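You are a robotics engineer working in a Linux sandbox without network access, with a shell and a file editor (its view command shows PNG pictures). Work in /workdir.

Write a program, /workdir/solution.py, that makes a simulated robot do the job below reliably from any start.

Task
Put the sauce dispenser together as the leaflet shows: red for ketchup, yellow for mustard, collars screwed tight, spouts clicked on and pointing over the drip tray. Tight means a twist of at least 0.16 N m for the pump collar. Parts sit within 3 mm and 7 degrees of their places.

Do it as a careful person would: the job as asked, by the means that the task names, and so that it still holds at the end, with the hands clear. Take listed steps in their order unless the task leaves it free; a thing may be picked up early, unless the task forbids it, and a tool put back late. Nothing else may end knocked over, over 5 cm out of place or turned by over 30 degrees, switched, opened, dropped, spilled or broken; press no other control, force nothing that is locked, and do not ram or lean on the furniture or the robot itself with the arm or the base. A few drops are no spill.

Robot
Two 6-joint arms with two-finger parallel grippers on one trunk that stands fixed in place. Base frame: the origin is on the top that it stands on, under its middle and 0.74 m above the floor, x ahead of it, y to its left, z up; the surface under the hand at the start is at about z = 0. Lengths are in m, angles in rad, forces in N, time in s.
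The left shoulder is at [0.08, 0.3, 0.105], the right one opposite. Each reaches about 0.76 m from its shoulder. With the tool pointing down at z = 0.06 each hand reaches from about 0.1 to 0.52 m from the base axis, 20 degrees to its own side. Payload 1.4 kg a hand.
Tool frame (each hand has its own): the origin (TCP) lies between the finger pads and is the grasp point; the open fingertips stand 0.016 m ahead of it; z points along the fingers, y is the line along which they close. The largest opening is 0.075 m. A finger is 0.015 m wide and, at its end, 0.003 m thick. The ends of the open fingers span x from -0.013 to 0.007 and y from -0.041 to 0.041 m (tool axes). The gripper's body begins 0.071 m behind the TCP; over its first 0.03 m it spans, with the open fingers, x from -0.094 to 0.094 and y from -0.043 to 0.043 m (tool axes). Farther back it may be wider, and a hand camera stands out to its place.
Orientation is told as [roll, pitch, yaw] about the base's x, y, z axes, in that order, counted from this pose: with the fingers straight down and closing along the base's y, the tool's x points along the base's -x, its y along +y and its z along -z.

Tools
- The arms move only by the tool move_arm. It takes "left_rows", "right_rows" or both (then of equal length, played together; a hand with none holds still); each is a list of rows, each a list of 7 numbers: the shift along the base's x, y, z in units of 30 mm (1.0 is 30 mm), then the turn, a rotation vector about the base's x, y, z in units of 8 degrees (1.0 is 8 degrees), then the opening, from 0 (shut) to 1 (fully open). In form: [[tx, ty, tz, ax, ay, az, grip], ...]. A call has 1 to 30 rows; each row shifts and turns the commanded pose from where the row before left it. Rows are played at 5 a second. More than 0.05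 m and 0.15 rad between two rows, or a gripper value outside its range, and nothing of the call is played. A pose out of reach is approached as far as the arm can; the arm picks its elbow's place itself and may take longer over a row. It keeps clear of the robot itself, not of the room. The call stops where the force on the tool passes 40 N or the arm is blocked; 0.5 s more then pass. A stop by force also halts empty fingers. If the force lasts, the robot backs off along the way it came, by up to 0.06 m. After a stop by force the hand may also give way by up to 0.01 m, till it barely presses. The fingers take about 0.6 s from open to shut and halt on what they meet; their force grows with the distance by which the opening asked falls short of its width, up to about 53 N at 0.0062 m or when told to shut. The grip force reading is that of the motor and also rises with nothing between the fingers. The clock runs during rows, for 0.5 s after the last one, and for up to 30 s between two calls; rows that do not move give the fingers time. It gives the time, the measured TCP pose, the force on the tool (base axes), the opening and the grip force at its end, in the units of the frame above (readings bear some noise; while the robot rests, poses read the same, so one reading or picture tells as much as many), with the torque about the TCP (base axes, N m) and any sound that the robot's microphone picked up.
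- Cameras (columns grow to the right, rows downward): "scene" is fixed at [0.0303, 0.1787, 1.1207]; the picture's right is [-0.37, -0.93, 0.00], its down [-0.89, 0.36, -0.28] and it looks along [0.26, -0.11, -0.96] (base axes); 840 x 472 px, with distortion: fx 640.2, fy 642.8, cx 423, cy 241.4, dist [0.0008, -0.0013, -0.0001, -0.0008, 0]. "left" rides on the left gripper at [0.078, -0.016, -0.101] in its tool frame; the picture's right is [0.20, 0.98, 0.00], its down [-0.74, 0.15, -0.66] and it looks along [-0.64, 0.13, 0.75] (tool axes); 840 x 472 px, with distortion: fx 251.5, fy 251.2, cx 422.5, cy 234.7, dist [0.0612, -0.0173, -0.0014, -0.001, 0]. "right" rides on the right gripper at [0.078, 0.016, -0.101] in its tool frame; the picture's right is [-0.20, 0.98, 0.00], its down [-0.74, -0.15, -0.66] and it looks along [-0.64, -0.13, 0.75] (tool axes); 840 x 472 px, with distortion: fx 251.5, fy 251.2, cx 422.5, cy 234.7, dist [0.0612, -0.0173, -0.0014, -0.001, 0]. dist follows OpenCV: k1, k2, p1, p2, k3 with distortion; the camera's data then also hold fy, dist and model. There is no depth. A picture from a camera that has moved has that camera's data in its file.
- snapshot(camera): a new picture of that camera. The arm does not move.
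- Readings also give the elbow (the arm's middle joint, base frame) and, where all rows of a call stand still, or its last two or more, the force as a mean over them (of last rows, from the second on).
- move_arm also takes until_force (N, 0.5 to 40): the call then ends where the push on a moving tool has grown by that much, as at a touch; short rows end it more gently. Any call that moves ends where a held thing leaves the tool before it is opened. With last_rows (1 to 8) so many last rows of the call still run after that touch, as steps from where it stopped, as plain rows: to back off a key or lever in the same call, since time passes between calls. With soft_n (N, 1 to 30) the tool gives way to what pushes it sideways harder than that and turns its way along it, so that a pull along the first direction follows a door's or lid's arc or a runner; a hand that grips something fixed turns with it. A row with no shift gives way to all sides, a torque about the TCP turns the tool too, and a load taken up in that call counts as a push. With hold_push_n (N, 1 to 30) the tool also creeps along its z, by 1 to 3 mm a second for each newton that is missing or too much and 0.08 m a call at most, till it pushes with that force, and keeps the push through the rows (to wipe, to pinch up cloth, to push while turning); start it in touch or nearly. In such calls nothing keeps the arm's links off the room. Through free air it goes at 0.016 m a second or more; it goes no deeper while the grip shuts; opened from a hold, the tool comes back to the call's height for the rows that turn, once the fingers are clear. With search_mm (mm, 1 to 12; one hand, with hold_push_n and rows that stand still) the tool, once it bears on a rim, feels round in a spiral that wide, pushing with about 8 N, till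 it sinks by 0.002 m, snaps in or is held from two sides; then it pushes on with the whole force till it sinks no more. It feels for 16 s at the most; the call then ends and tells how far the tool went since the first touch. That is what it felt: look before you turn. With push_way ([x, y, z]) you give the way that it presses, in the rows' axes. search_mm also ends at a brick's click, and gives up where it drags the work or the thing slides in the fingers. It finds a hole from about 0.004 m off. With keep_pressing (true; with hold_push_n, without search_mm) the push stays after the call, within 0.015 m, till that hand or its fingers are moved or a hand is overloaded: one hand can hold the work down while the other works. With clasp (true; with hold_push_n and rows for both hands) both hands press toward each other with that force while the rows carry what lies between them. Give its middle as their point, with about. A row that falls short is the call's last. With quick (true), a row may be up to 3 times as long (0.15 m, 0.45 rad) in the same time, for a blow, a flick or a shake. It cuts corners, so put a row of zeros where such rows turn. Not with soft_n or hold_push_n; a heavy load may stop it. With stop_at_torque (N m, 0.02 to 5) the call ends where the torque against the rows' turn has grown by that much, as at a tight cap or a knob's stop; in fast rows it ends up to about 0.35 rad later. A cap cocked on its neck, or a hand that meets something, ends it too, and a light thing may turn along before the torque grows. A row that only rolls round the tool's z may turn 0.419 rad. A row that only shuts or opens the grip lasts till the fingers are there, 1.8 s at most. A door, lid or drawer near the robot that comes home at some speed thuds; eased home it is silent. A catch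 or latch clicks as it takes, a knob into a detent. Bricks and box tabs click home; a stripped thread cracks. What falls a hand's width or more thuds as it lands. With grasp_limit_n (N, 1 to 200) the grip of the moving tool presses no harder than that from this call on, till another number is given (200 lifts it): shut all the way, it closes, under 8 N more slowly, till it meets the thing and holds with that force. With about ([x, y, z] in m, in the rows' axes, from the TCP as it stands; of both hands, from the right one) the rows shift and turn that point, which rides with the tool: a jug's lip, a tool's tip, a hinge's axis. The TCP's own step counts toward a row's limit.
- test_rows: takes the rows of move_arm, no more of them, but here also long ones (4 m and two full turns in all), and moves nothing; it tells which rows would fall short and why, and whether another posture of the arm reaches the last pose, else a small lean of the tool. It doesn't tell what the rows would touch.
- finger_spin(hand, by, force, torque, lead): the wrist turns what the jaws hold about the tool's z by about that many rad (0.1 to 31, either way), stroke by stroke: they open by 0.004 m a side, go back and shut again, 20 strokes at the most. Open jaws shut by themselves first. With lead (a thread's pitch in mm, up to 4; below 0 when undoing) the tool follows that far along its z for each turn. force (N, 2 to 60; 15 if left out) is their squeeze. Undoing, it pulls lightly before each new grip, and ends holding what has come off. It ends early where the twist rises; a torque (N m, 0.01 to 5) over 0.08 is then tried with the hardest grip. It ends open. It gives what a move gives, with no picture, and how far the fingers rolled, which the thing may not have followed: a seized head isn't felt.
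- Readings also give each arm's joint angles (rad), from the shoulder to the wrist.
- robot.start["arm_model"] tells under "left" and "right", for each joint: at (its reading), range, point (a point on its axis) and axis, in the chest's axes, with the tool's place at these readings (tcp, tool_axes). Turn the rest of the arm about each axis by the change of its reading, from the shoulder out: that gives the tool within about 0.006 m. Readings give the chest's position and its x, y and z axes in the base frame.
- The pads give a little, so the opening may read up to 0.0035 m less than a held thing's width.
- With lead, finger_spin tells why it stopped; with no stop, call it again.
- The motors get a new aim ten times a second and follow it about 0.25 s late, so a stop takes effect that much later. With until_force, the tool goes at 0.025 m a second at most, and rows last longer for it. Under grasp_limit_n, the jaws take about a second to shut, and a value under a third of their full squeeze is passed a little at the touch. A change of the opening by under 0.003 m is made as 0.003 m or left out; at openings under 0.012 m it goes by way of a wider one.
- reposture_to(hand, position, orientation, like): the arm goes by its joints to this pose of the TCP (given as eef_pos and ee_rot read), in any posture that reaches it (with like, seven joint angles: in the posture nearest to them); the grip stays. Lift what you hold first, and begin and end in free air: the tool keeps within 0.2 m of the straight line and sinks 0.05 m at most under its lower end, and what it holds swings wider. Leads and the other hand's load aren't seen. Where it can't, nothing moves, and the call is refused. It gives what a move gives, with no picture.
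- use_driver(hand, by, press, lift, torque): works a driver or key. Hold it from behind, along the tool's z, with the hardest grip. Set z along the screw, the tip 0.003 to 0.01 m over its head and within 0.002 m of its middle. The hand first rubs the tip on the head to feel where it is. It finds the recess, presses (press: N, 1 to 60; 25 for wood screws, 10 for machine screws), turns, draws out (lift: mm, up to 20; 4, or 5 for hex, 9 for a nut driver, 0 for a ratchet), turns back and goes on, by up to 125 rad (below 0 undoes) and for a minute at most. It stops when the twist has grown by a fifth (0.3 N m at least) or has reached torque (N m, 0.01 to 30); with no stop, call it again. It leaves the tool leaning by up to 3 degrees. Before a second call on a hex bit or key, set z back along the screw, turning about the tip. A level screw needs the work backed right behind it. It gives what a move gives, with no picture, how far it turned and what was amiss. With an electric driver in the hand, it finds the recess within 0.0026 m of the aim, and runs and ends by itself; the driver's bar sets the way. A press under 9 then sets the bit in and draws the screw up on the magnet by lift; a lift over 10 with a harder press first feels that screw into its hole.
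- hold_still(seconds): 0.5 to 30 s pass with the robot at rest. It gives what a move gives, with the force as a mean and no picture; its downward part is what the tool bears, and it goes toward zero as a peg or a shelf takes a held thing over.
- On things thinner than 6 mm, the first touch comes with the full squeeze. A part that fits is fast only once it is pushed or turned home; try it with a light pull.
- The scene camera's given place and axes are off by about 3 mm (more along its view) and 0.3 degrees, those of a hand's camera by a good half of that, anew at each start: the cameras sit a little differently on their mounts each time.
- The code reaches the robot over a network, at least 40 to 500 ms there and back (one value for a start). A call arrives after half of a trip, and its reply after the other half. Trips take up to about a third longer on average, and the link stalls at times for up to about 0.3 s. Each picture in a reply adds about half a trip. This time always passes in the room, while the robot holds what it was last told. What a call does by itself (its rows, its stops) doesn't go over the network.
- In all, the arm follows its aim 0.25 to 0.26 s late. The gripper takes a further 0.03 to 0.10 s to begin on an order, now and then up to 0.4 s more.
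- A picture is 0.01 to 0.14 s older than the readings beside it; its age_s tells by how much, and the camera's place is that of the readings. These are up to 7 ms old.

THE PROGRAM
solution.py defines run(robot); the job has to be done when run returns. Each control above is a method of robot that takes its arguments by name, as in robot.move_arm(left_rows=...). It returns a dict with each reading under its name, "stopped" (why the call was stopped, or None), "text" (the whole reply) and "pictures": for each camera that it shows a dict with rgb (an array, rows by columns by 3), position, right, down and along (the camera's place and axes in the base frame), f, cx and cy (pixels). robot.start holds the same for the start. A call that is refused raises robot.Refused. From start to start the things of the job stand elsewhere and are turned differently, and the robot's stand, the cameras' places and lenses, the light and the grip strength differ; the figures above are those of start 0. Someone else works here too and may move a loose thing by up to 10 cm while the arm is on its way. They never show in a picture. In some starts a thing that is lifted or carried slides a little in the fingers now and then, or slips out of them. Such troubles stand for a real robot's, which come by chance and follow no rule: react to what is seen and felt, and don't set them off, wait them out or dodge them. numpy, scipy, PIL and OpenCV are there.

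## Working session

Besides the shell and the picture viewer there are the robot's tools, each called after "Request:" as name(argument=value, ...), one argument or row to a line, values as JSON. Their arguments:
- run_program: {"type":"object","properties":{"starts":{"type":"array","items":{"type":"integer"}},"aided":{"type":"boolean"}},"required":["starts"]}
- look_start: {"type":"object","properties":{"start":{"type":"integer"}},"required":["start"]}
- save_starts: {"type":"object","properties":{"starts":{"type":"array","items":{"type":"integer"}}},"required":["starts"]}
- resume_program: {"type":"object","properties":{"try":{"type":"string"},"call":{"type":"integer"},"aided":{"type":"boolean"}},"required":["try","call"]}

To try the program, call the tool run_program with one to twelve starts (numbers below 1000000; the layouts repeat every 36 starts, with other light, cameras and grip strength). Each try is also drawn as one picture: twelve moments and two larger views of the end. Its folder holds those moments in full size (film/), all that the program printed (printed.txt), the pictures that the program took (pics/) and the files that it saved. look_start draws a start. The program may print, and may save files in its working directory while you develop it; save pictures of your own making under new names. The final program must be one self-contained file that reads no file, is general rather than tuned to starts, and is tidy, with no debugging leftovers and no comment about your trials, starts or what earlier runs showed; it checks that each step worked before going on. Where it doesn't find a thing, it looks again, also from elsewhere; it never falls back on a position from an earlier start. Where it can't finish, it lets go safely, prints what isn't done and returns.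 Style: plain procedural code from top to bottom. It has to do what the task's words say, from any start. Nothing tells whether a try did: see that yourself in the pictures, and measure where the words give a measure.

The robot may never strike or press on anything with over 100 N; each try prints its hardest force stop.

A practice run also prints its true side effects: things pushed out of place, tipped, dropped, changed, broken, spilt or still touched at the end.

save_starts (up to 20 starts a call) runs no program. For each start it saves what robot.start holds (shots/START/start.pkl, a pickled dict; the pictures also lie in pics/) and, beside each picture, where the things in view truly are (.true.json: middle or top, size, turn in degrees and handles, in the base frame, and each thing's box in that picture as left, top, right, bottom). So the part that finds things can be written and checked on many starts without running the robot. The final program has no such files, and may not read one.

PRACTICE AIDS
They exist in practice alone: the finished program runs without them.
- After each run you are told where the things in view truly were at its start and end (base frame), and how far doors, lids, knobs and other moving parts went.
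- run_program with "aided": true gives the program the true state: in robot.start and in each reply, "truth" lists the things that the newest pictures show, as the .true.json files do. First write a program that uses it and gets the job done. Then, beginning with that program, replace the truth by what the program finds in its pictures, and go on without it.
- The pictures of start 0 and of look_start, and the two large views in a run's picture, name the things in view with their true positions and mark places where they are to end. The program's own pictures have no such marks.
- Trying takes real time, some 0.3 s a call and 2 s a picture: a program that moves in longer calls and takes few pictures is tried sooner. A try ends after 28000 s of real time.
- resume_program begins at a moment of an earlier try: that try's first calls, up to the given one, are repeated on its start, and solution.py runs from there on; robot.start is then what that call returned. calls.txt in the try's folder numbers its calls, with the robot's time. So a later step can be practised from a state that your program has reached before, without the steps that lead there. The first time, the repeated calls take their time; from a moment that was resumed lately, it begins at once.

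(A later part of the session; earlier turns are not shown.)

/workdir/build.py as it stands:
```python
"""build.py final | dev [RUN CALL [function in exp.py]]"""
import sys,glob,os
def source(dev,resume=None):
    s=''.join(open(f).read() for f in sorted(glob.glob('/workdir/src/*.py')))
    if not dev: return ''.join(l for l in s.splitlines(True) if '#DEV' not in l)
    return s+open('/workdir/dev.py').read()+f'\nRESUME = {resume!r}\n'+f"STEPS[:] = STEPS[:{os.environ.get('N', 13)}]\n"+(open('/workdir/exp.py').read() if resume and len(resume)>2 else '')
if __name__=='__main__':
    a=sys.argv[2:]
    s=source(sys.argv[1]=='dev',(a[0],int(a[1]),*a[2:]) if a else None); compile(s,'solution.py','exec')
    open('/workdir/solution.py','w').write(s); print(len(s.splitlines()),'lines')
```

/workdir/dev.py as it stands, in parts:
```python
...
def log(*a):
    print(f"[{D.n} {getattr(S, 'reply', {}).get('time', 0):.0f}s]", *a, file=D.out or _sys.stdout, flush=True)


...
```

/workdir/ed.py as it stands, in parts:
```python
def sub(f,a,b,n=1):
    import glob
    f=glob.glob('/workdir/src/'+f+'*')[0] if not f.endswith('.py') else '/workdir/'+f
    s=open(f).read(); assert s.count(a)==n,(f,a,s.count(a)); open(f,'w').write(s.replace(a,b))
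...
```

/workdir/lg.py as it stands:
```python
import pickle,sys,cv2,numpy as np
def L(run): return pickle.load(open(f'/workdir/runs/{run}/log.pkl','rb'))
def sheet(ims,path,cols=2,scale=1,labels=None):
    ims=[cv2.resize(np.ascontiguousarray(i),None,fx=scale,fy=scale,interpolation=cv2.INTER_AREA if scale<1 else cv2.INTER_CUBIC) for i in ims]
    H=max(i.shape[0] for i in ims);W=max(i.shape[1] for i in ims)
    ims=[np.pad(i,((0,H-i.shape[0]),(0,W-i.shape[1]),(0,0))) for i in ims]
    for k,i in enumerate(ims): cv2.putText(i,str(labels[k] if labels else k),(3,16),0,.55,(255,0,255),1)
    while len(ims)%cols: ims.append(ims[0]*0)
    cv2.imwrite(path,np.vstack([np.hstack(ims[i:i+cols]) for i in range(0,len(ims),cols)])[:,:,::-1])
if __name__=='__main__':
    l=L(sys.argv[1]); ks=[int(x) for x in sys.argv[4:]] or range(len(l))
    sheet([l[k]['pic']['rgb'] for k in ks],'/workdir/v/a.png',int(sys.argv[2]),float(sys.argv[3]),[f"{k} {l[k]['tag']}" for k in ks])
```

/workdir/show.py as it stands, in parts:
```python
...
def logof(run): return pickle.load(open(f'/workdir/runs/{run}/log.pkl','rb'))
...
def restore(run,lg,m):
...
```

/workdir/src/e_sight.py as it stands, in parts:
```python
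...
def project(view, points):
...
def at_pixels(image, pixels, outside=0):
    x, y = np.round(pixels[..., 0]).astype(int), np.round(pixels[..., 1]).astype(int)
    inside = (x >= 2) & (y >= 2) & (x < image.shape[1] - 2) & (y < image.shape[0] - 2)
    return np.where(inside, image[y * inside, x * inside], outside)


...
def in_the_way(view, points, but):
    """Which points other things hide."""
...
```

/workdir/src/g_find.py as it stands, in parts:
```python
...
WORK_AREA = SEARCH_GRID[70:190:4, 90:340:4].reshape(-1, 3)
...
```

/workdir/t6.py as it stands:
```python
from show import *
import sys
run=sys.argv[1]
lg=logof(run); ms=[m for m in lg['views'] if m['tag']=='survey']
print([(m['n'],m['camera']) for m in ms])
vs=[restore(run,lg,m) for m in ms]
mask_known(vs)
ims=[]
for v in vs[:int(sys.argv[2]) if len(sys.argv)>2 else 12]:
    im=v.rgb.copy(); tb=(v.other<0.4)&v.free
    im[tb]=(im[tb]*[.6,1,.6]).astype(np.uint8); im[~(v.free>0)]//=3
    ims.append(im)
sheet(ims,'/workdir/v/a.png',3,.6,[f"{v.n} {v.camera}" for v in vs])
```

View /workdir/v/a.png

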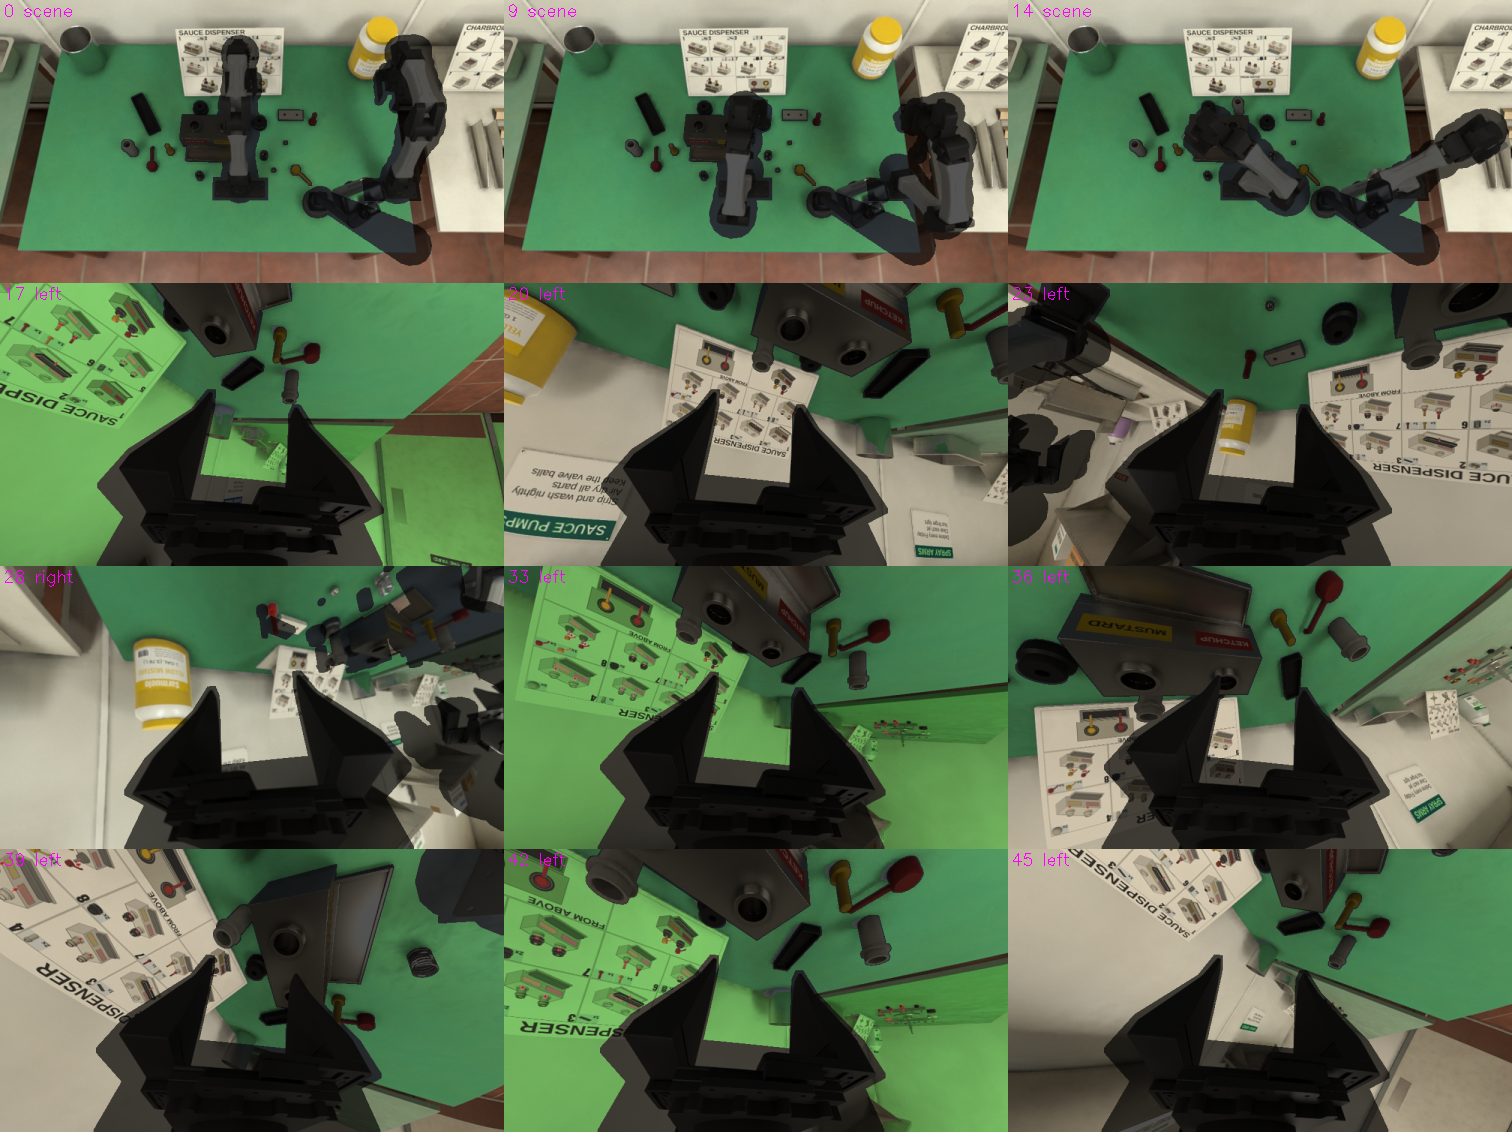

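```bash
cd /workdir && cat > t7.py <<'E'
from show import *
import sys,glob
def est(view):
    red, green, blue = np.moveaxis(np.log(view.image + 6), -1, 0)
    measures = np.array([red - blue, red - green, green - blue, (red + green + blue) / 3])
    pixels = project(view, WORK_AREA)
    pixels = pixels[~at_pixels(view.robot, pixels, True) & ~in_the_way(view, WORK_AREA, None)]
    samples = np.array([at_pixels(m, pixels) for m in measures]) if len(pixels) > 30 else measures[:, ~view.robot]
    table = np.median(samples[:, samples[0] <= np.median(samples[0])], axis=1)
    return table,len(pixels),np.percentile(samples[0],5),np.percentile(measures[0][~view.robot],2)
for run in sys.argv[1:]:
    run=os.path.basename(run)
    lg=logof(run); out={'scene':[],'left':[],'right':[]}
    for m in lg['views'][::3]+[m for m in lg['views'] if m['tag']=='survey']:
        try: v=restore(run,lg,m)
        except Exception as e: continue
        t,n,p5,w2=est(v); out[m['camera']].append((t[0],p5,w2,n,m['n'],t[3]))
    s=run[4:]
    for c,o in out.items():
        if o:
            o=np.array(o); md=np.median(o[:,0]); s+=f" | {c[0]} {md:.2f} [{o[:,0].min():.2f},{o[:,0].max():.2f}] bad {(o[:,0]>md+.2).sum()}/{len(o)} p5max {o[:,1].max():.2f} w2 [{o[:,2].min():.2f},{o[:,2].max():.2f}]"
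    print(s)
E
python3 t7.py runs/044_* runs/041_start6*
```

```text
start70 | s -0.22 [-0.22,-0.22] bad 0/8 p5max -0.24 w2 [-0.25,-0.25] | l -0.15 [-0.18,0.18] bad 5/52 p5max -0.10 w2 [-0.21,-0.13] | r -0.21 [-0.22,-0.18] bad 0/11 p5max -0.22 w2 [-0.25,-0.22]
start71 | s -0.11 [-0.11,-0.10] bad 0/7 p5max -0.13 w2 [-0.15,-0.15] | l 0.03 [0.01,0.07] bad 0/39 p5max 0.04 w2 [-0.02,0.03] | r -0.16 [-0.18,-0.12] bad 0/15 p5max -0.15 w2 [-0.19,-0.14]
start72 | s -0.16 [-0.17,-0.15] bad 0/6 p5max -0.19 w2 [-0.20,-0.20] | l -0.15 [-0.18,-0.10] bad 0/38 p5max -0.13 w2 [-0.23,-0.15] | r -0.16 [-0.18,-0.10] bad 0/16 p5max -0.15 w2 [-0.19,-0.16]
start73 | s -0.28 [-0.29,-0.28] bad 0/8 p5max -0.31 w2 [-0.32,-0.31] | l -0.26 [-0.28,0.02] bad 1/48 p5max -0.21 w2 [-0.32,-0.23] | r -0.31 [-0.33,0.04] bad 6/47 p5max -0.28 w2 [-0.37,-0.31]
start74 | s -0.24 [-0.24,-0.24] bad 0/6 p5max -0.27 w2 [-0.27,-0.27] | l -0.19 [-0.20,-0.12] bad 0/42 p5max -0.14 w2 [-0.25,-0.17] | r -0.14 [-0.15,-0.13] bad 0/8 p5max -0.15 w2 [-0.19,-0.15]
start77 | s -0.13 [-0.14,-0.13] bad 0/6 p5max -0.16 w2 [-0.17,-0.16] | l -0.13 [-0.17,-0.09] bad 0/27 p5max -0.14 w2 [-0.20,-0.14] | r -0.22 [-0.23,-0.15] bad 0/26 p5max -0.18 w2 [-0.26,-0.20]
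start78 | s -0.17 [-0.18,-0.17] bad 0/8 p5max -0.20 w2 [-0.21,-0.20] | l -0.31 [-0.33,-0.24] bad 0/33 p5max -0.27 w2 [-0.37,-0.30] | r -0.18 [-0.21,-0.09] bad 0/24 p5max -0.15 w2 [-0.22,-0.17]
start80 | s -0.12 [-0.12,-0.11] bad 0/6 p5max -0.14 w2 [-0.15,-0.15] | l -0.15 [-0.18,-0.14] bad 0/33 p5max -0.16 w2 [-0.22,-0.17] | r -0.11 [-0.13,-0.07] bad 0/21 p5max -0.10 w2 [-0.14,-0.10]
start81 | s -0.17 [-0.17,-0.17] bad 0/6 p5max -0.20 w2 [-0.20,-0.20] | l -0.15 [-0.18,-0.11] bad 0/35 p5max -0.14 w2 [-0.21,-0.14] | r -0.16 [-0.17,-0.12] bad 0/17 p5max -0.17 w2 [-0.20,-0.17]
start65 | s -0.14 [-0.14,-0.13] bad 0/8 p5max -0.16 w2 [-0.17,-0.16] | l -0.10 [-0.13,-0.09] bad 0/34 p5max -0.11 w2 [-0.18,-0.10] | r -0.16 [-0.17,-0.11] bad 0/22 p5max -0.14 w2 [-0.19,-0.15]
start66 | s -0.18 [-0.19,-0.18] bad 0/6 p5max -0.21 w2 [-0.21,-0.21] | l -0.14 [-0.16,-0.09] bad 0/28 p5max -0.13 w2 [-0.19,-0.15] | r -0.14 [-0.15,-0.12] bad 0/25 p5max -0.15 w2 [-0.18,-0.15]
start67 | s -0.25 [-0.25,-0.24] bad 0/6 p5max -0.27 w2 [-0.28,-0.27] | l -0.20 [-0.23,-0.18] bad 0/38 p5max -0.20 w2 [-0.26,-0.21] | r -0.20 [-0.22,-0.15] bad 0/14 p5max -0.17 w2 [-0.23,-0.20]
start68 | s -0.13 [-0.14,-0.13] bad 0/6 p5max -0.16 w2 [-0.17,-0.16] | l -0.21 [-0.25,-0.18] bad 0/42 p5max -0.20 w2 [-0.28,-0.20] | r -0.22 [-0.23,-0.16] bad 0/21 p5max -0.21 w2 [-0.25,-0.23]
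start69 | s -0.16 [-0.17,-0.16] bad 0/6 p5max -0.20 w2 [-0.22,-0.22] | l -0.08 [-0.13,0.23] bad 1/30 p5max -0.09 w2 [-0.18,-0.12] | r -0.09 [-0.11,-0.02] bad 0/28 p5max -0.08 w2 [-0.18,-0.10]
```

```bash
cd /workdir && cat ed.py && cp -r src old/src_044 && cat > e.py <<'E'
from ed import *
sub('g_','''        samples = np.array([at_pixels(m, pixels) for m in measures]) if len(pixels) > 30 else measures[:, ~view.robot]
''','''        bluish = ~view.robot & (measures[0] < np.percentile(measures[0][~view.robot], 2) + 0.17)
        pixels = pixels[at_pixels(bluish, pixels, False) & ~in_the_way(view, WORK_AREA, None)]
        samples = np.array([at_pixels(m, pixels) for m in measures]) if len(pixels) > 30 else measures[:, bluish]
''')
sub('g_','''        pixels = pixels[~at_pixels(view.robot, pixels, True) & ~in_the_way(view, WORK_AREA, None)]
''','')
E
python3 e.py; grep -n "def tones" -A14 src/g_find.py; python3 t6.py 044_start70 >/dev/null; python3 - <<'E'
import re
L=open('/workdir/runs/044_start73/dbg.txt').read().splitlines()
idx=[i for i,l in enumerate(L) if 'spout' in l and 'yellow' in l]
print(len(L),idx[:20])
E
```

```text
def sub(f,a,b,n=1):
    import glob
    f=glob.glob('/workdir/src/'+f+'*')[0] if not f.endswith('.py') else '/workdir/'+f
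    s=open(f).read(); assert s.count(a)==n,(f,a,s.count(a)); open(f,'w').write(s.replace(a,b))
def cut(f,a,b,new):
    """Replaces from a up to (not including) b; b None: to the end."""
    import glob
    f=glob.glob('/workdir/src/'+f+'*')[0] if not f.endswith('.py') else '/workdir/'+f
    s=open(f).read(); assert s.count(a)==1,(f,a,s.count(a)); i=s.index(a); j=len(s) if b is None else s.index(b,i+1)
    open(f,'w').write(s[:i]+new+s[j:])
20:def tones(view):
21-    """For each tone, how much each pixel has it, as against the blue of the table."""
22-    if view.tones is None:
23-        red, green, blue = np.moveaxis(np.log(view.image + 6), -1, 0)
24-        measures = np.array([red - blue, red - green, green - blue, (red + green + blue) / 3])
25-        pixels = project(view, WORK_AREA)
26-        bluish = ~view.robot & (measures[0] < np.percentile(measures[0][~view.robot], 2) + 0.17)
27-        pixels = pixels[at_pixels(bluish, pixels, False) & ~in_the_way(view, WORK_AREA, None)]
28-        samples = np.array([at_pixels(m, pixels) for m in measures]) if len(pixels) > 30 else measures[:, bluish]
29-        table = np.median(samples[:, samples[0] <= np.median(samples[0])], axis=1)
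30-        warmth, redness, yellowness, brightness = measures - table[:, None, None]
31-        red, yellow = ramp(redness, 0.5, 0.8), ramp(yellowness, 0.55, 0.95)
32-        grey = 1 - np.maximum(red, yellow)
33-        dark = grey * ramp(-brightness, 0.2, 0.6) * ramp(warmth, 0.05, 0.2)
34-        other = np.maximum(ramp(warmth, 0.08, 0.28), ramp(-brightness, 0.6, 1.0))
409 [9, 29, 307, 309, 361, 363, 368, 376, 384, 392, 400]
```

```bash
cd /workdir && cat lv.sh f.sh st.sh; grep -n -i "setback\|step \|=====" runs/044_start73/dbg.txt | cut -c1-160 | tail -40
```

```text
#!/bin/bash
# lv.sh RUN FROM TO [exclude pattern]
awk -v a=$2 -v b=$3 '{n=substr($1,2)+0; if(n>=a&&n<=b) print}' runs/$1/dbg.txt | grep -v "None stops so far\|${4:-  found}" | sed -E 's/array//g; s/ +/ /g; s/pump //' | cut -c1-190
#!/bin/bash
./lv.sh $1 $2 $3 "  miss\|refit\|slid?\|  found${4:+\|$4}" | sed -E 's/bear ([0-9.]+) \[[^]]*\]/b\1/; s/held ([0-9.]+) ([0-9.]+) \[[^]]*\]/h\1 \2/; s/np.int64//' | cut -c1-150
#!/bin/bash
# st.sh RUNPREFIX : one line per start
for d in runs/$1_*; do
  echo "$(basename $d) $(tail -n1 $d/dbg.txt | cut -c1-40) done $(grep -c DONE $d/dbg.txt) | $(grep 'SETBACK\|Error' $d/dbg.txt | sed -E 's/^\[([0-9]+) [0-9]+s\] SETBACK (the )?/\1 /' | cut -c1-42 | head -${2:-8} | tr '\n' ';')"
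done
307:[849 1459s] SETBACK the spout is no longer where it was
309:[871 1495s] SETBACK no hand can reach the spout
360:[961 1619s] SETBACK the spout doesn't click on
361:[962 1621s] SETBACK no room to set the spout down
363:[1043 1856s] SETBACK no hand can reach the spout
368:[1129 2150s] SETBACK the spout has been moved
376:[1217 2433s] SETBACK the spout is no longer where it was
384:[1303 2691s] SETBACK the spout is no longer where it was
392:[1393 2966s] SETBACK the spout is no longer where it was
400:[1479 3213s] SETBACK the spout is no longer where it was
408:[1563 3449s] SETBACK the spout is no longer where it was
```

```bash
cd /workdir && ./lv.sh 044_start73 815 1135 "zzzz" | cut -c1-170 | head -100
```

```text
[825 1423s] lined 4 9 1.0 bear 0.73 [-0.798 -0.408 2.232 -0.148 0.279 -0.214] held 0.78 0.75 [ 0.119 0.011 -0.07 0.124 0.073 0.368] rel (([-1.4, 1.8, -0.2]), 1)
[830 1429s] sunk True [197.2, 194.6, 191.5, 188.3] [ 0.886 -1.496 -8.058] [ 0.1 -2.205 -8.058]
[831 1431s] lowered [ 0.944 -0.202 0.837] [0.3, -0.1, 1.3]
[832 1432s] press 3 [0.7, -2.9, 7.2] 164.4 [ 0.9 0.1 -0.5 -0.2]
[833 1433s] press 6 [0.0, -0.5, 11.6] 163.0 [ 0.2 0.4 -0.3 -0.3]
[834 1434s] press 9 [0.1, 0.8, 14.1] 162.6 [-1. -0.5 -0.3 -0.2]
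[835 1434s] NOTE move_arm None heard: snap
[835 1435s] press 12 [-0.7, 0.2, 18.8] 161.0 [ 0.1 0.3 -0.1 -0.1]
[838 1439s] leant [-0.742 2.035 0.428 -3.083 -0.455 0.111] [-0.5, 1.6, -0.5]
[841 1443s] seated 0.78 [ 0.425 -0.323 -0.038 0.13 0.117 0.048] bear 0.75 [-0.428 -0.641 1.765 -0.157 0.054 0.006] ('spout', [0.144, -0.057, 0.178], 3.0, 0, [0.163, 0.193
[843 1448s] aim scene True 0.6 ('spout', [0.144, -0.057, 0.178], 3.0, 0, [0.163, 0.193]) ('sauce dispenser', [0.203, -0.05, 0.052], 3.0, 0, [0.0, 0.104])
[843 1448s] DONE spout red
[844 1448s] PICK spout left 2.47 tilt 24 24 at [ 0.217 -0.207] to [ 0.262 -0.016 0.164] 
[849 1459s] refit spout [0.09 0.17 0.16 0.17 0.27 0.08 0.13 0.33 0.18]
[849 1459s] loose spout -0.0 0.33 [-22.891 -11.187 0. ] err [67.1 51.2 -0. 69.6]
[849 1459s] SETBACK the spout is no longer where it was
[871 1495s] found spout yellow [1.31 1.31 1.31 1.3 ] [ 0.165 -0.265] err [ 0.5 0.2 -0. 1.3]
[871 1495s] SETBACK no hand can reach the spout
[893 1532s] found spout yellow [1.22 1.21 1.21 1.21] [ 0.164 -0.267] err [-0.7 -2.2 -0. 1.7]
[893 1532s] PICK spout left 5.96 tilt 51 51 at [ 0.164 -0.267] to [ 0.262 -0.016 0.164] 
[897 1541s] refit spout [0.47 0.49 0.55 0.41 0.58 0.64 0.31 0.21 0.59]
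[897 1541s] loose spout 0.51 0.96 [-2.514 -2.317 0. ] err [-2.8 -4.7 -0. 2.5]
[901 1547s] refit spout [0.27 0.48 0.57 0.43 0.67 0.25 0.62 0.5 0.43]
[901 1547s] refit spout [0.25 0.34 0.42 0.51 0.62 0.49 0.59 0.38 0.66]
[901 1547s] loose spout 0.3 0.96 [-1.888 -0.004 0. ] err [-4.1 -5. -0. 3.7]
[906 1553s] miss [ 0.278 -0.928 -0.827]
[909 1556s] refit spout [0.]
[909 1556s] refit spout [0.22 0.28]
[909 1556s] slid? 0.18 0.34 [ 8.647 8.239 -0.898 14.83 -15.595 -0.484]
[909 1556s] refit spout [0.42 0.39 0.2 0.34]
[909 1556s] slid? 0.34 0.51 [-2.205 -2.042 -2.759 -4.485 4.67 0.153]
[909 1556s] lifted 32.2 held 0.00 0.18 [ -0.001 0.003 -10.023 -0.006 0.007 -0.002] err [ 0. -0.4 -22.6 2.8]
[911 1563s] refit spout [0.46 0.63 0.59]
[911 1563s] slid? 0.16 0.63 [ 0.443 -0.356 -0.889 0.133 -0.121 0.398]
[911 1563s] slid? 0.63 0.67 [ 0.051 -0.015 0. 0.102 -0.027 0.048]
[911 1563s] high bear 0.66 [-2.104 0.621 -1.334 -0.029 0.292 0.235] held 0.16 0.63 [ 0.331 -0.427 -0.873 0.133 -0.121 0.398] rel (([ 1.4, -3. , -25. ]), 15) aim [0. 0. 0.
[914 1566s] refit dispenser [0.52 0.6 0.57 0.46 0.55 0.47 0.55 0.56 0.48]
[919 1572s] refit dispenser [0.44 0.48 0.46 0.56 0.53 0.45 0.49 0.5 0.36]
[919 1572s] refit spout [0.46 0.58 0.66 0.44]
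[919 1572s] slid? 0.45 0.66 [-0.121 1.522 -4.448 1.794 -0.641 -0.48 ]
[924 1577s] refit dispenser [0.47 0.57 0.59 0.53 0.63 0.61 0.59 0.62 0.52]
[924 1577s] refit spout [0.4 0.46 0.33 0.38 0.41]
[924 1577s] slid? 0.23 0.46 [-0.522 -2.098 6.339 -2.557 0.942 0.261]
[924 1577s] refit spout [0.4 0.26 0.24 0.39 0.29 0.39]
[929 1583s] refit dispenser [0.61 0.62 0.51 0.6 0.6 0.6 0.33 0.53 0.54]
[932 1586s] refit dispenser [0.54 0.55 0.6 0.52 0.52 0.58 0.53 0.43 0.54]
[932 1586s] slid? 0.19 0.65 [ 0.051 -0.116 -0.851 -0.004 -0.016 0.066]
[936 1591s] refit dispenser [0.59 0.58 0.61 0.55 0.55 0.55 0.55 0.46 0.61]
[936 1591s] slid? 0.37 0.51 [-0.065 -0.161 -0.812 -0.19 0.049 -0.023]
[936 1591s] refit spout [0.44 0.45 0.52]
[939 1594s] refit dispenser [0.56 0.6 0.57 0.5 0.37 0.48 0.41 0.54 0.52]
[939 1594s] refit spout [0.48 0.51 0.65 0.55 0.6 ]
[939 1594s] slid? 0.44 0.65 [-0.483 -1.242 7.454 -2.15 0.879 0.098]
[942 1597s] refit dispenser [0.59 0.66 0.63 0.52 0.49 0.5 0.65 0.4 0.53]
[942 1597s] refit spout [0.48 0.84 0.84]
[942 1597s] slid? 0.12 0.84 [-0.217 -1.329 6.073 -2.508 0.733 0.193]
[946 1602s] lined 7 23 1.4 bear 0.66 [-3.306 -1.946 -1.194 0.097 0.315 0.012] held 0.12 0.84 [ 0.107 -0.12 5.698 -2.508 0.733 0.193] rel (([ 2.4, -3.3, -14.1]), 12)
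[951 1608s] sunk True [197.9, 194.0, 191.0, 186.8] [ 1.674 -0.963 -9.615] [ 2.622 -1.168 -9.615]
[951 1608s] lowered [ 2.287 -0.927 1.385] [0.1, -0.1, 0.9]
[952 1609s] press 3 [3.0, 0.1, 5.1] 164.2 [ 0.7 -0.8 -0.2 -0.8]
[953 1610s] press 6 [-1.4, 0.2, 7.5] 161.9 [ 2.1 0.3 -0.1 -0.5]
[954 1611s] press 9 [-0.3, 1.5, 12.1] 160.5 [ 1.5 -0.7 -0.1 -0.5]
[955 1612s] press 12 [0.6, 2.1, 16.5] 159.7 [ 1.4 -0.5 -0.3 -0.3]
[956 1613s] press 15 [2.0, 1.0, 18.6] 159.1 [ 0.7 0.5 -0.2 -0.2]
[957 1614s] press 18 [0.1, 1.3, 19.2] 153.3 [0.9 0.7 0.4 0.3]
[958 1615s] press 21 [1.2, 0.8, 21.4] 153.2 [ 0.9 1.9 0. -0.5]
[959 1616s] press 25 [-1.8, 4.0, 25.8] 150.9 [ 0.9 1.7 0.3 -0.4]
[960 1618s] press 29 [-1.0, 3.4, 33.5] 149.3 [ 1.7 2. 0.5 -0.5]
[961 1619s] SETBACK the spout doesn't click on
[962 1621s] SETBACK no room to set the spout down
[1043 1856s] found spout yellow [1.17 1.15] [ 0.317 -0.067] err [ 55.2 -50.5 -164. -0.4]
[1043 1856s] SETBACK no hand can reach the spout
[1125 2112s] found spout yellow [1.1 1.07] [ 0.319 -0.069] err [ 56. -52.6 -164. -2.1]
[1125 2112s] PICK spout right 10.14 tilt 42 42 at [ 0.319 -0.069] to [ 0.4 -0.16 0. ] 
[1129 2150s] refit spout [0.32 0.3 0.36 0.47 0.45 0.4 0.27 0.42 0.4 ]
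[1129 2150s] loose spout 0.47 0.47 [-11.482 -0.776 9.647] err [ 13.7 -24.9 -152.1 -74.3]
[1129 2150s] SETBACK the spout has been moved
```

```bash
cd /workdir && sed -n 120,330p src/k_job.py
```

```text
def recover():
    """Leaves both hands empty and clear of things."""
    for hand in SIDE:
        thing = S.held[hand]
        if thing and holding(hand):
            attempt(put_aside, hand)
        if S.held[hand]:
            let_go(hand)
            lose(thing)
        elif clearance(hand, S.q[hand][None], S.opening[hand])[0] < 15 * MM:
            set_grip(hand, S.opening[hand] + 15 * MM * (S.grip[hand] == 0))
            back_off(hand)


def attempt(action, *arguments):
    """True if the action gets done."""
    try:
        action(*arguments)
        return True
    except (Setback, S.robot.Refused, np.linalg.LinAlgError) as trouble:
        print("Setback:", trouble)
        log("SETBACK", trouble)  #DEV
        return False


def do_step(kind, place):
    if not fitted(kind, place):
        fit(bring(kind, place), place)
    if kind == "collar":
        screw_down(place)
    if kind == "spout":
        aim_spouts()


def carry_out(kind, place):
    """Does one step. After a setback it is tried again, by preference with another hold."""
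    S.failed = []
    for _ in range(8):
        S.plan = None
        if attempt(do_step, kind, place):
            log("DONE", kind, place)  #DEV
            return True
        S.failed += [S.plan] if S.plan else []
        attempt(recover)
    return False


def run(robot):
    begin(robot)
    steps = list(STEPS)
    if attempt(survey):
        checkpoint(steps)  #DEV
        while steps and carry_out(*steps[0]):
            steps.pop(0)
            if not steps and not fitted(*STEPS[0]):
                steps.append(STEPS[0])
            checkpoint(steps)  #DEV
    for hand in SIDE:
        park(hand)
    print("Not done: " + ", ".join(f"{kind} ({place})" for kind, place in steps) if steps else "The dispenser is put together.")
```

```bash
cd /workdir && grep -v "#DEV" src/j_handle.py | sed -n 1,330p
```

```text
# ---------------------------------------------------------------- picking up and setting down

class Setback(Exception):
    """Something didn't go as planned; the step is taken up again."""


def need(condition, trouble):
    if not condition:
        raise Setback(trouble)


def go_to(hand, tool):
    """Travels to a tool pose. What pictures told of the arm's error doesn't hold there."""
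    S.slack[hand] = np.eye(4)
    take_readings(S.reply)
    arrived = travel(hand, joints_for(hand, tool))
    if S.held[hand]:
        need(holding(hand), f"the {S.held[hand].kind} slipped out of the fingers")
    need(arrived, "no free way for the arm")


def ready_fingers(hand, opening, force=200):
    """Sets the opening for the next job; the hand first leaves if something is in the fingers' way."""
    gaps = [clearance(hand, S.q[hand][None], between)[0] for between in np.linspace(S.opening[hand], opening, 6)]
    if min(gaps) < min(gaps[0] - MM, 4 * MM):
        need(park(hand), "no free way for the arm")
    set_grip(hand, opening, force)


def add_slack(view, correction):
    """Corrects where the picture's camera, and with it the hand, is believed to be."""
    hand = view.camera
    S.slack[hand], view.T = correction @ S.slack[hand], correction @ view.T
    if S.held[hand]:
        S.held[hand].T = correction @ S.held[hand].T


def look_alikes(thing):
    """Other poses that the thing may truly have, if it was seen from afar after a fall."""
    if thing.kind == "spout" and thing.may_lie:
        present, *others = sorted([np.eye(4), *TOPPLED["spout"]], key=lambda rest: -rest[2, :3] @ thing.T[2, :3])
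        return [thing.T @ inv(present) @ rest for rest in others]
    middle = shift(*middle_of(thing))
    return [middle @ turn("z", np.pi) @ inv(middle) @ thing.T] if lying(thing.T) and thing.kind != "spring" else []


def see_loose(hand, thing, within, lift=1.5):
    """Finds the thing in the hand's picture; it has to be within that distance of its supposed place.

    lift: by how many mm the hand's height over the table is in doubt.
    """
    view = take_bearings(hand, "front") if on_dispenser(thing) else look(hand)
    supposed = thing.T
    find_nozzle(view, thing)
    before, floor = thing.T, lowest(thing)
    if on_dispenser(thing) and thing.kind != "ball":
        score = match = fit_near(view, thing, before, before, [3, 3, 3, 3, 3, 2 if thing.kind in HEADINGS else 0.01])
    else:
        mask_known([view], thing)
        if likeness(view, thing, before)[1] < 0.25:  # too little of it is in sight to tell
            return need(displacement(thing, supposed) < within, f"the {thing.kind} has been moved")
        fits = []
        for start, handicap in [(before, 0)] + [(other, 0.1) for other in look_alikes(thing)]:
            thing.T = climb([view], thing, start)
            expected = start if displacement(thing, start) < 12 * MM else thing.T
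            fits.append((fit_resting(view, thing, expected, lift) - handicap, thing.T))
            if thing.kind not in SHINY:  # what lies behind it may have misled the climb
                thing.T = start
                fits.append((fit_resting(view, thing, start, lift, 0.55) - handicap, thing.T))
        match, thing.T = max(fits, key=lambda fit: fit[0])
        score = evidence([view], thing, thing.T)[0]
        level = shift(z=floor - lowest(thing))
        add_slack(view, level)
        thing.T = level @ thing.T
    if score + match < 0.45 or match < 0.3 and thing.kind not in SHINY:
        S.ghosts.append((thing.kind, before[:3, 3]))
        lose(thing)
        raise Setback(f"the {thing.kind} is no longer where it was")
    if displacement(thing, supposed) > within:
        if thing.kind == "tray" or match < 0.6 and thing.kind not in SHINY:  # it takes a view of the whole to be sure
            lose(thing)
        raise Setback(f"the {thing.kind} has been moved")


def holding(hand):
    return S.opening[hand] > max(PARTS[S.held[hand].kind].width - 5 * MM, 0.8 * MM)


def fit_held(view):
    """The pose near the believed one that lays the held part best over the picture, and how well it does."""
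    thing, tool = S.held[view.camera], tool_now(view.camera)
    along = np.cross(tool[:3, 1], thing.T[:3, 2])
    grip = pose(tool[:3, 3], np.array([along, tool[:3, 1], np.cross(along, tool[:3, 1])]).T / [norm(along), 1, norm(along)])
    believed, fits = thing.T, []
    for drop in (0,) if thing.kind == "tray" else (0, 3, 6, 10):
        thing.T = shift(z=-drop * MM) @ believed
        motion, match = refit(view, [thing], grip, PARTS[thing.kind].slop, np.zeros(6), 0 if drop or thing.kind in SHINY else 0.5)
        fits.append((motion @ thing.T, match - bool(drop) * (0.15 if thing.kind in SHINY else 0.04)))
    if thing.kind not in ("tray", *SHINY) and max(match for _, match in fits) < 0.6:  # it may have turned between the pads
        for angle in np.array([-21, -14, -7, 7, 14, 21]) * DEG:
            thing.T = grip @ turn("y", angle) @ inv(grip) @ believed
            motion, match = refine(view, [thing], grip, np.multiply(PARTS[thing.kind].slop, 1.5), reaches=(9, 6, 4, 2, 2))
            fits.append((motion @ thing.T, match - 0.08))
    thing.T = believed
    return max(fits, key=lambda fit: fit[1])


def check_held(view, just_lifted=False):
    """Measures how the part sits in the fingers. Later on, it counts as slid only if that fits the picture clearly better."""
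    thing, tool = S.held[view.camera], tool_now(view.camera)
    need(holding(view.camera), f"the {thing.kind} slipped out of the fingers")
    find_nozzle(view, thing)
    thing.in_hand, before = inv(tool) @ thing.T, refine(view, [thing], tool, [0.3] * 6, reaches=(2, 2))[1]
    for gain in (-1 if just_lifted else 0.1, 0.04, 0.04):
        T, match = fit_held(view)
        if match < before + gain:
            break
        thing.T, thing.in_hand, before = T, inv(tool) @ T, match
    need(before > 0.3, f"the {thing.kind} doesn't sit in the fingers as it should")


def touch_table(hand):
    """Feels for the table with the fingertips, and corrects the hand's believed height by it."""
    tips = np.vstack([(FINGER_HULLS[0][:4] + [0, S.opening[hand] / 2, 0]) * [1, side, 1] for side in (-1, 1)])

    def height():
        return apply(tool_now(hand), tips)[:, 2].min()

    if not sink(hand, lambda: height() < -10 * MM) and height() < 10 * MM:
        S.slack[hand] = shift(z=-height()) @ S.slack[hand]


def squeezed(hand, thing, hold):
    """The thing's pose in the tool's frame once the pads have centred it and laid it flat."""
    in_hand = inv(tool_now(hand)) @ thing.T
    grip = shift(*(in_hand @ hold)[:3, 3])
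    twist = np.cross((in_hand @ hold)[:3, 1], [0, 1, 0]) * (thing.kind != "ball")
    twist -= in_hand[:3, 2] * (twist @ in_hand[:3, 2]) * (thing.kind != "tray")
    return nudged(grip, np.r_[0, -grip[1, 3], 0, twist]) @ inv(grip) @ in_hand


def lift_clear(hand):
    """Lifts what the hand holds off the table, or out of its place in the dispenser."""
    thing = S.held[hand]
    rise = approach_height(thing.kind) - thing.T[2, 3] if lowest(thing) > 20 * MM else 0
    return glide(hand, shift(z=max(rise, LIFT)) @ tool_now(hand))


def close_in(hand, goal):
    """Brings the open hand to the goal or, if something such as the table holds it up, to just over the goal."""
    for rise in np.array([0, 2.5, 5]) * MM:
        miss = settle(hand, shift(z=rise) @ goal)
        if miss < 4 * MM:
            return True
        glide(hand, shift(z=16 * MM) @ goal)
    return False


def pick(plan):
    """Takes the thing and lifts it. Its frame is then the one that it is to have at the plan's goal."""
    hand, thing, how = plan.hand, plan.thing, PARTS[plan.thing.kind]
    hold, S.plan = inv(thing.T) @ plan.take, plan
    make_way(hand, plan.take, plan.put)
    ready_fingers(hand, opening_at(hand, thing, plan.take))
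    away = inv(plan.take) @ stand_off(hand, plan.take, thing)
    go_to(hand, plan.take @ away)
    see_loose(hand, thing, 20 * MM)
    settle(hand, thing.T @ hold @ away, 4 * MM)
    need(glide(hand, thing.T @ hold @ shift(*away[:3, 3] / 15), 7 * MM), f"the hand can't get to the {thing.kind}")
    feel = thing.kind in SHINY and (thing.T @ hold)[2, 3] < 24 * MM and lowest(thing) < 3.5 * MM
    if feel:
        touch_table(hand)
    see_loose(hand, thing, 12 * MM, 0.01 if feel else 1.5)
    higher = 1.5 * MM * (thing.kind == "ball" and not feel)  # to keep the fingertips off what it lies on
    need(close_in(hand, shift(z=higher) @ thing.T @ hold), f"the hand can't get to the {thing.kind}")
    set_grip(hand, 0, how.force)
    need(thing.kind != "ball" or S.opening[hand] > how.width - 1.9 * MM, "the fingers don't have the ball by its middle")
    thing.in_hand, thing.state, S.held[hand] = squeezed(hand, thing, hold), "held", thing
    by_wide_end = thing.kind == "collar" and hold[2, 2] > 0.3
    need(holding(hand) and S.opening[hand] < how.width + (14 if by_wide_end else 4) * MM, f"the fingers missed the {thing.kind}")
    lift_clear(hand)
    need(holding(hand), f"the {thing.kind} slipped out of the fingers")
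    if thing.kind != "ball":
        check_held(look(hand), just_lifted=True)
    thing.in_hand = thing.in_hand @ hold @ inv(plan.put) @ plan.goal
    take_readings(S.reply)


def sink(hand, done):
    """Lets the hand down by the shoulder alone, a little at a time. True once done(), False if it meets something."""
    resync(hand)
    command, lever, stalls = S.q[hand] + DROOP, -jacobian(hand, np.zeros(3))[2, 1], 0
    for _ in range(14):
        if done() or stalls >= (2 if S.reply[hand + "_force"][2] > 2 else 4):
            break
        before = tool_now(hand)[2, 3]
        command[1] = S.q[hand][1] + DROOP[1] + FRICTION[1] + 0.011 + 0.008 * stalls
        moved = send(hand, [command] * 2) and before - tool_now(hand)[2, 3] > lever * (0.003 + 0.003 * stalls)
        stalls = 0 if moved else stalls + 1 if S.synced[hand] else 4
    reached = done()
    relax(hand)
    return reached


def back_off(hand):
    return glide(hand, stand_off(hand, tool_now(hand))) or glide(hand, shift(z=BACK_OFF) @ tool_now(hand))


def let_go(hand):
    thing = S.held[hand]
    opening = opening_at(hand, thing, tool_now(hand))
    set_grip(hand, opening)
    thing.state, S.held[hand] = "loose", None
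    if S.opening[hand] < opening - 5 * MM:  # the fingertips are caught in a hole
        set_grip(hand, max(S.opening[hand] - 5 * MM, PARTS[thing.kind].width + 2 * MM))
        glide(hand, shift(z=15 * MM) @ tool_now(hand))
    back_off(hand)


def set_down(hand, spot):
    thing = S.held[hand]
    go_to(hand, shift(z=LIFT) @ spot @ inv(thing.in_hand))
    if thing.kind != "ball":
        check_held(look(hand))
    over = shift(z=10 * MM) @ spot @ inv(thing.in_hand)
    glide(hand, over, 6 * MM)
    settle(hand, over, 2 * MM)
    sink(hand, lambda: lowest(thing) < -8 * MM)
    let_go(hand)
    thing.T = nudged(spot, difference(thing.T, spot) * [1, 1, 0, 0, 0, 1])


def put_aside(hand):
    """Sets what the hand holds down on the table, as it is held, to be found afresh."""
    thing = S.held[hand]
    lift_clear(hand)
    ways = [(*ways_to_hold(hand, thing, spot, LIFT, inv(thing.in_hand)[None]), spot) for spot in free_spots(thing)]
    for cost, tool, spot in sorted(ways, key=lambda way: way[0][0])[:8]:
        if np.isfinite(cost[0]) and find_path(hand, joints_for(hand, shift(z=LIFT) @ tool[0])) is not None:
            thing.in_hand = inv(tool[0]) @ spot
            break
    else:
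        spot = shift(z=-lowest(thing)) @ thing.T
        need(room_around(thing, spot) > 5 * MM, f"no room to set the {thing.kind} down")
    set_down(hand, spot)
    if thing.kind not in SHINY:
        lose(thing)


def drag_nearer(thing):
    """Presses the shut fingertips on the top of a thing that is too far off to grasp, and draws it toward the arm."""
    hand = min(SIDE, key=lambda hand: norm(middle_of(thing) - base_of(hand)))
    out, tip = middle_of(thing) - base_of(hand), np.array([0, 0, 16 * MM])
    outward = turn("z", np.arctan2(out[1], out[0]))
    short, tilt, roll = np.reshape(np.meshgrid([0, 6, 12, 18], np.arange(30, 80, 3), np.arange(-90, 91, 15)), (3, -1))
    holds = outward @ shift(x=-short * MM) @ turn("y", -tilt * DEG) @ DOWN @ turn("z", roll * DEG) @ shift(*-tip)

    def top():
        return shift(*middle_of(thing)[:2], apply(thing.T, POINTS[thing.kind])[:, 2].max())

    pulls = (outward @ turn("z", np.array([0, 20, -20, 40, -40]) * DEG) @ shift(x=-0.11))[:, :3, 3]
    pull = max(pulls, key=lambda pull: gap_to_things(middle_of(thing) + np.outer([0.5, 1], pull), RADIUS[thing.kind], thing).min())
    stations = shift(z=LIFT), np.eye(4), shift(*pull / 2), shift(*pull)
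    cost = sum(strain(hand, station @ top() @ holds, 0, thing) for station in stations) + 0.3 * short + 0.05 * tilt
    need(np.isfinite(cost.min()) and norm(out) > 0.5, f"no hand can reach the {thing.kind}")
    hold = holds[cost.argmin()]
    make_way(hand, top() @ hold)
    ready_fingers(hand, 0, 12)
    go_to(hand, shift(z=LIFT) @ top() @ hold)
    see_loose(hand, thing, 20 * MM)
    settle(hand, shift(z=8 * MM) @ top() @ hold, 2 * MM)
    need(not sink(hand, lambda: (tool_now(hand) @ inv(hold))[2, 3] < top()[2, 3] - 12 * MM), f"the fingers missed the {thing.kind}")
    path = line_to(hand, shift(*pull) @ tool_now(hand), 5 * MM)
    need(path is not None, f"no hand can reach the {thing.kind}")
    send(hand, leading(hand, path) + push_command(hand, tip, 3))
    glide(hand, shift(z=LIFT) @ tool_now(hand))
    thing.T = shift(*pull) @ thing.T


# ---------------------------------------------------------------- fitting a part

def seat_of(kind, place):
    return PLACES[place] @ shift(z=PARTS[kind].seat)


def over_place(place, height):
    """The pose of the part that is being fitted, with its foot at that height."""
    return S.dispenser.T @ PLACES[place] @ shift(z=height) @ S.plan.aside


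def fitted(kind, place):
    return next((t for t in S.things if t.state == "fitted" and t.kind == kind and t.place == place), None)


def past_held(view):
    """The picture without the pixels at and near what its hand holds."""
    thing, mask = S.held[view.camera], view.robot.astype(np.uint8)
    for pixels in silhouettes(view, thing.kind, thing.T) if thing else []:
        paint(mask, pixels)
    return SimpleNamespace(**{**vars(view), "robot": cv2.dilate(mask, np.ones((5, 5))) > 0})


def take_bearings(hand, place, but=None):
    """Looks, and corrects the hand's believed pose by the dispenser in the picture."""
    view = look(hand)
    frame = S.dispenser.T @ PLACES[place] @ shift(z=0.1 * (place != "front"))
    undo = inv(S.slack[hand])
    add_slack(view, undo)
    marks = [S.dispenser] + [t for t in S.things if t.state == "fitted" and t.kind in ("barrel", "collar") and t is not but]
    motion, match = refit(past_held(view), marks, frame, [4, 4, 3, 0.5, 0.5, 0.7], difference(undo @ frame, frame))
    add_slack(view, inv(motion))
    if match < 0.45:
        S.slack[hand] = np.eye(4)
        lose(S.dispenser)
        raise Setback("the dispenser is no longer where it was")
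    return view


def find_rod(view, place):
    """Measures how the plunger leans in its barrel."""
    plunger, upright = fitted("plunger", place), S.dispenser.T @ seat_of("plunger", place)
    plunger.T = upright
    fit_near(view, plunger, upright, upright, [0.6, 0.6, 0.3, 1.5, 1.5, 0.01], 0.4)
    plunger.seat = inv(S.dispenser.T) @ plunger.T


def mouth_of(kind, place):
    """The pose in which a part just meets its place: over the barrel's bore, or over the top of the rod."""
```

```bash
cd /workdir && python3 show.py 044_start73 | tr ' ' '\n' | awk -F: '$1>=890 && $1<=965' | tr '\n' ' '; python3 show.py 044_start73 901 909 911 946 -g 1.5 -c 2
```

```text
890:again 893:again 897:loose 901:loose 909:held 911:high 942:hover Traceback (most recent call last):
  File "/workdir/show.py", line 52, in <module>
    m=[m for m in lg['views'] if m['n']==n][-1]
      ~~~~~~~~~~~~~~~~~~~~~~~~~~~~~~~~~~~~~^^^^
IndexError: list index out of range
```

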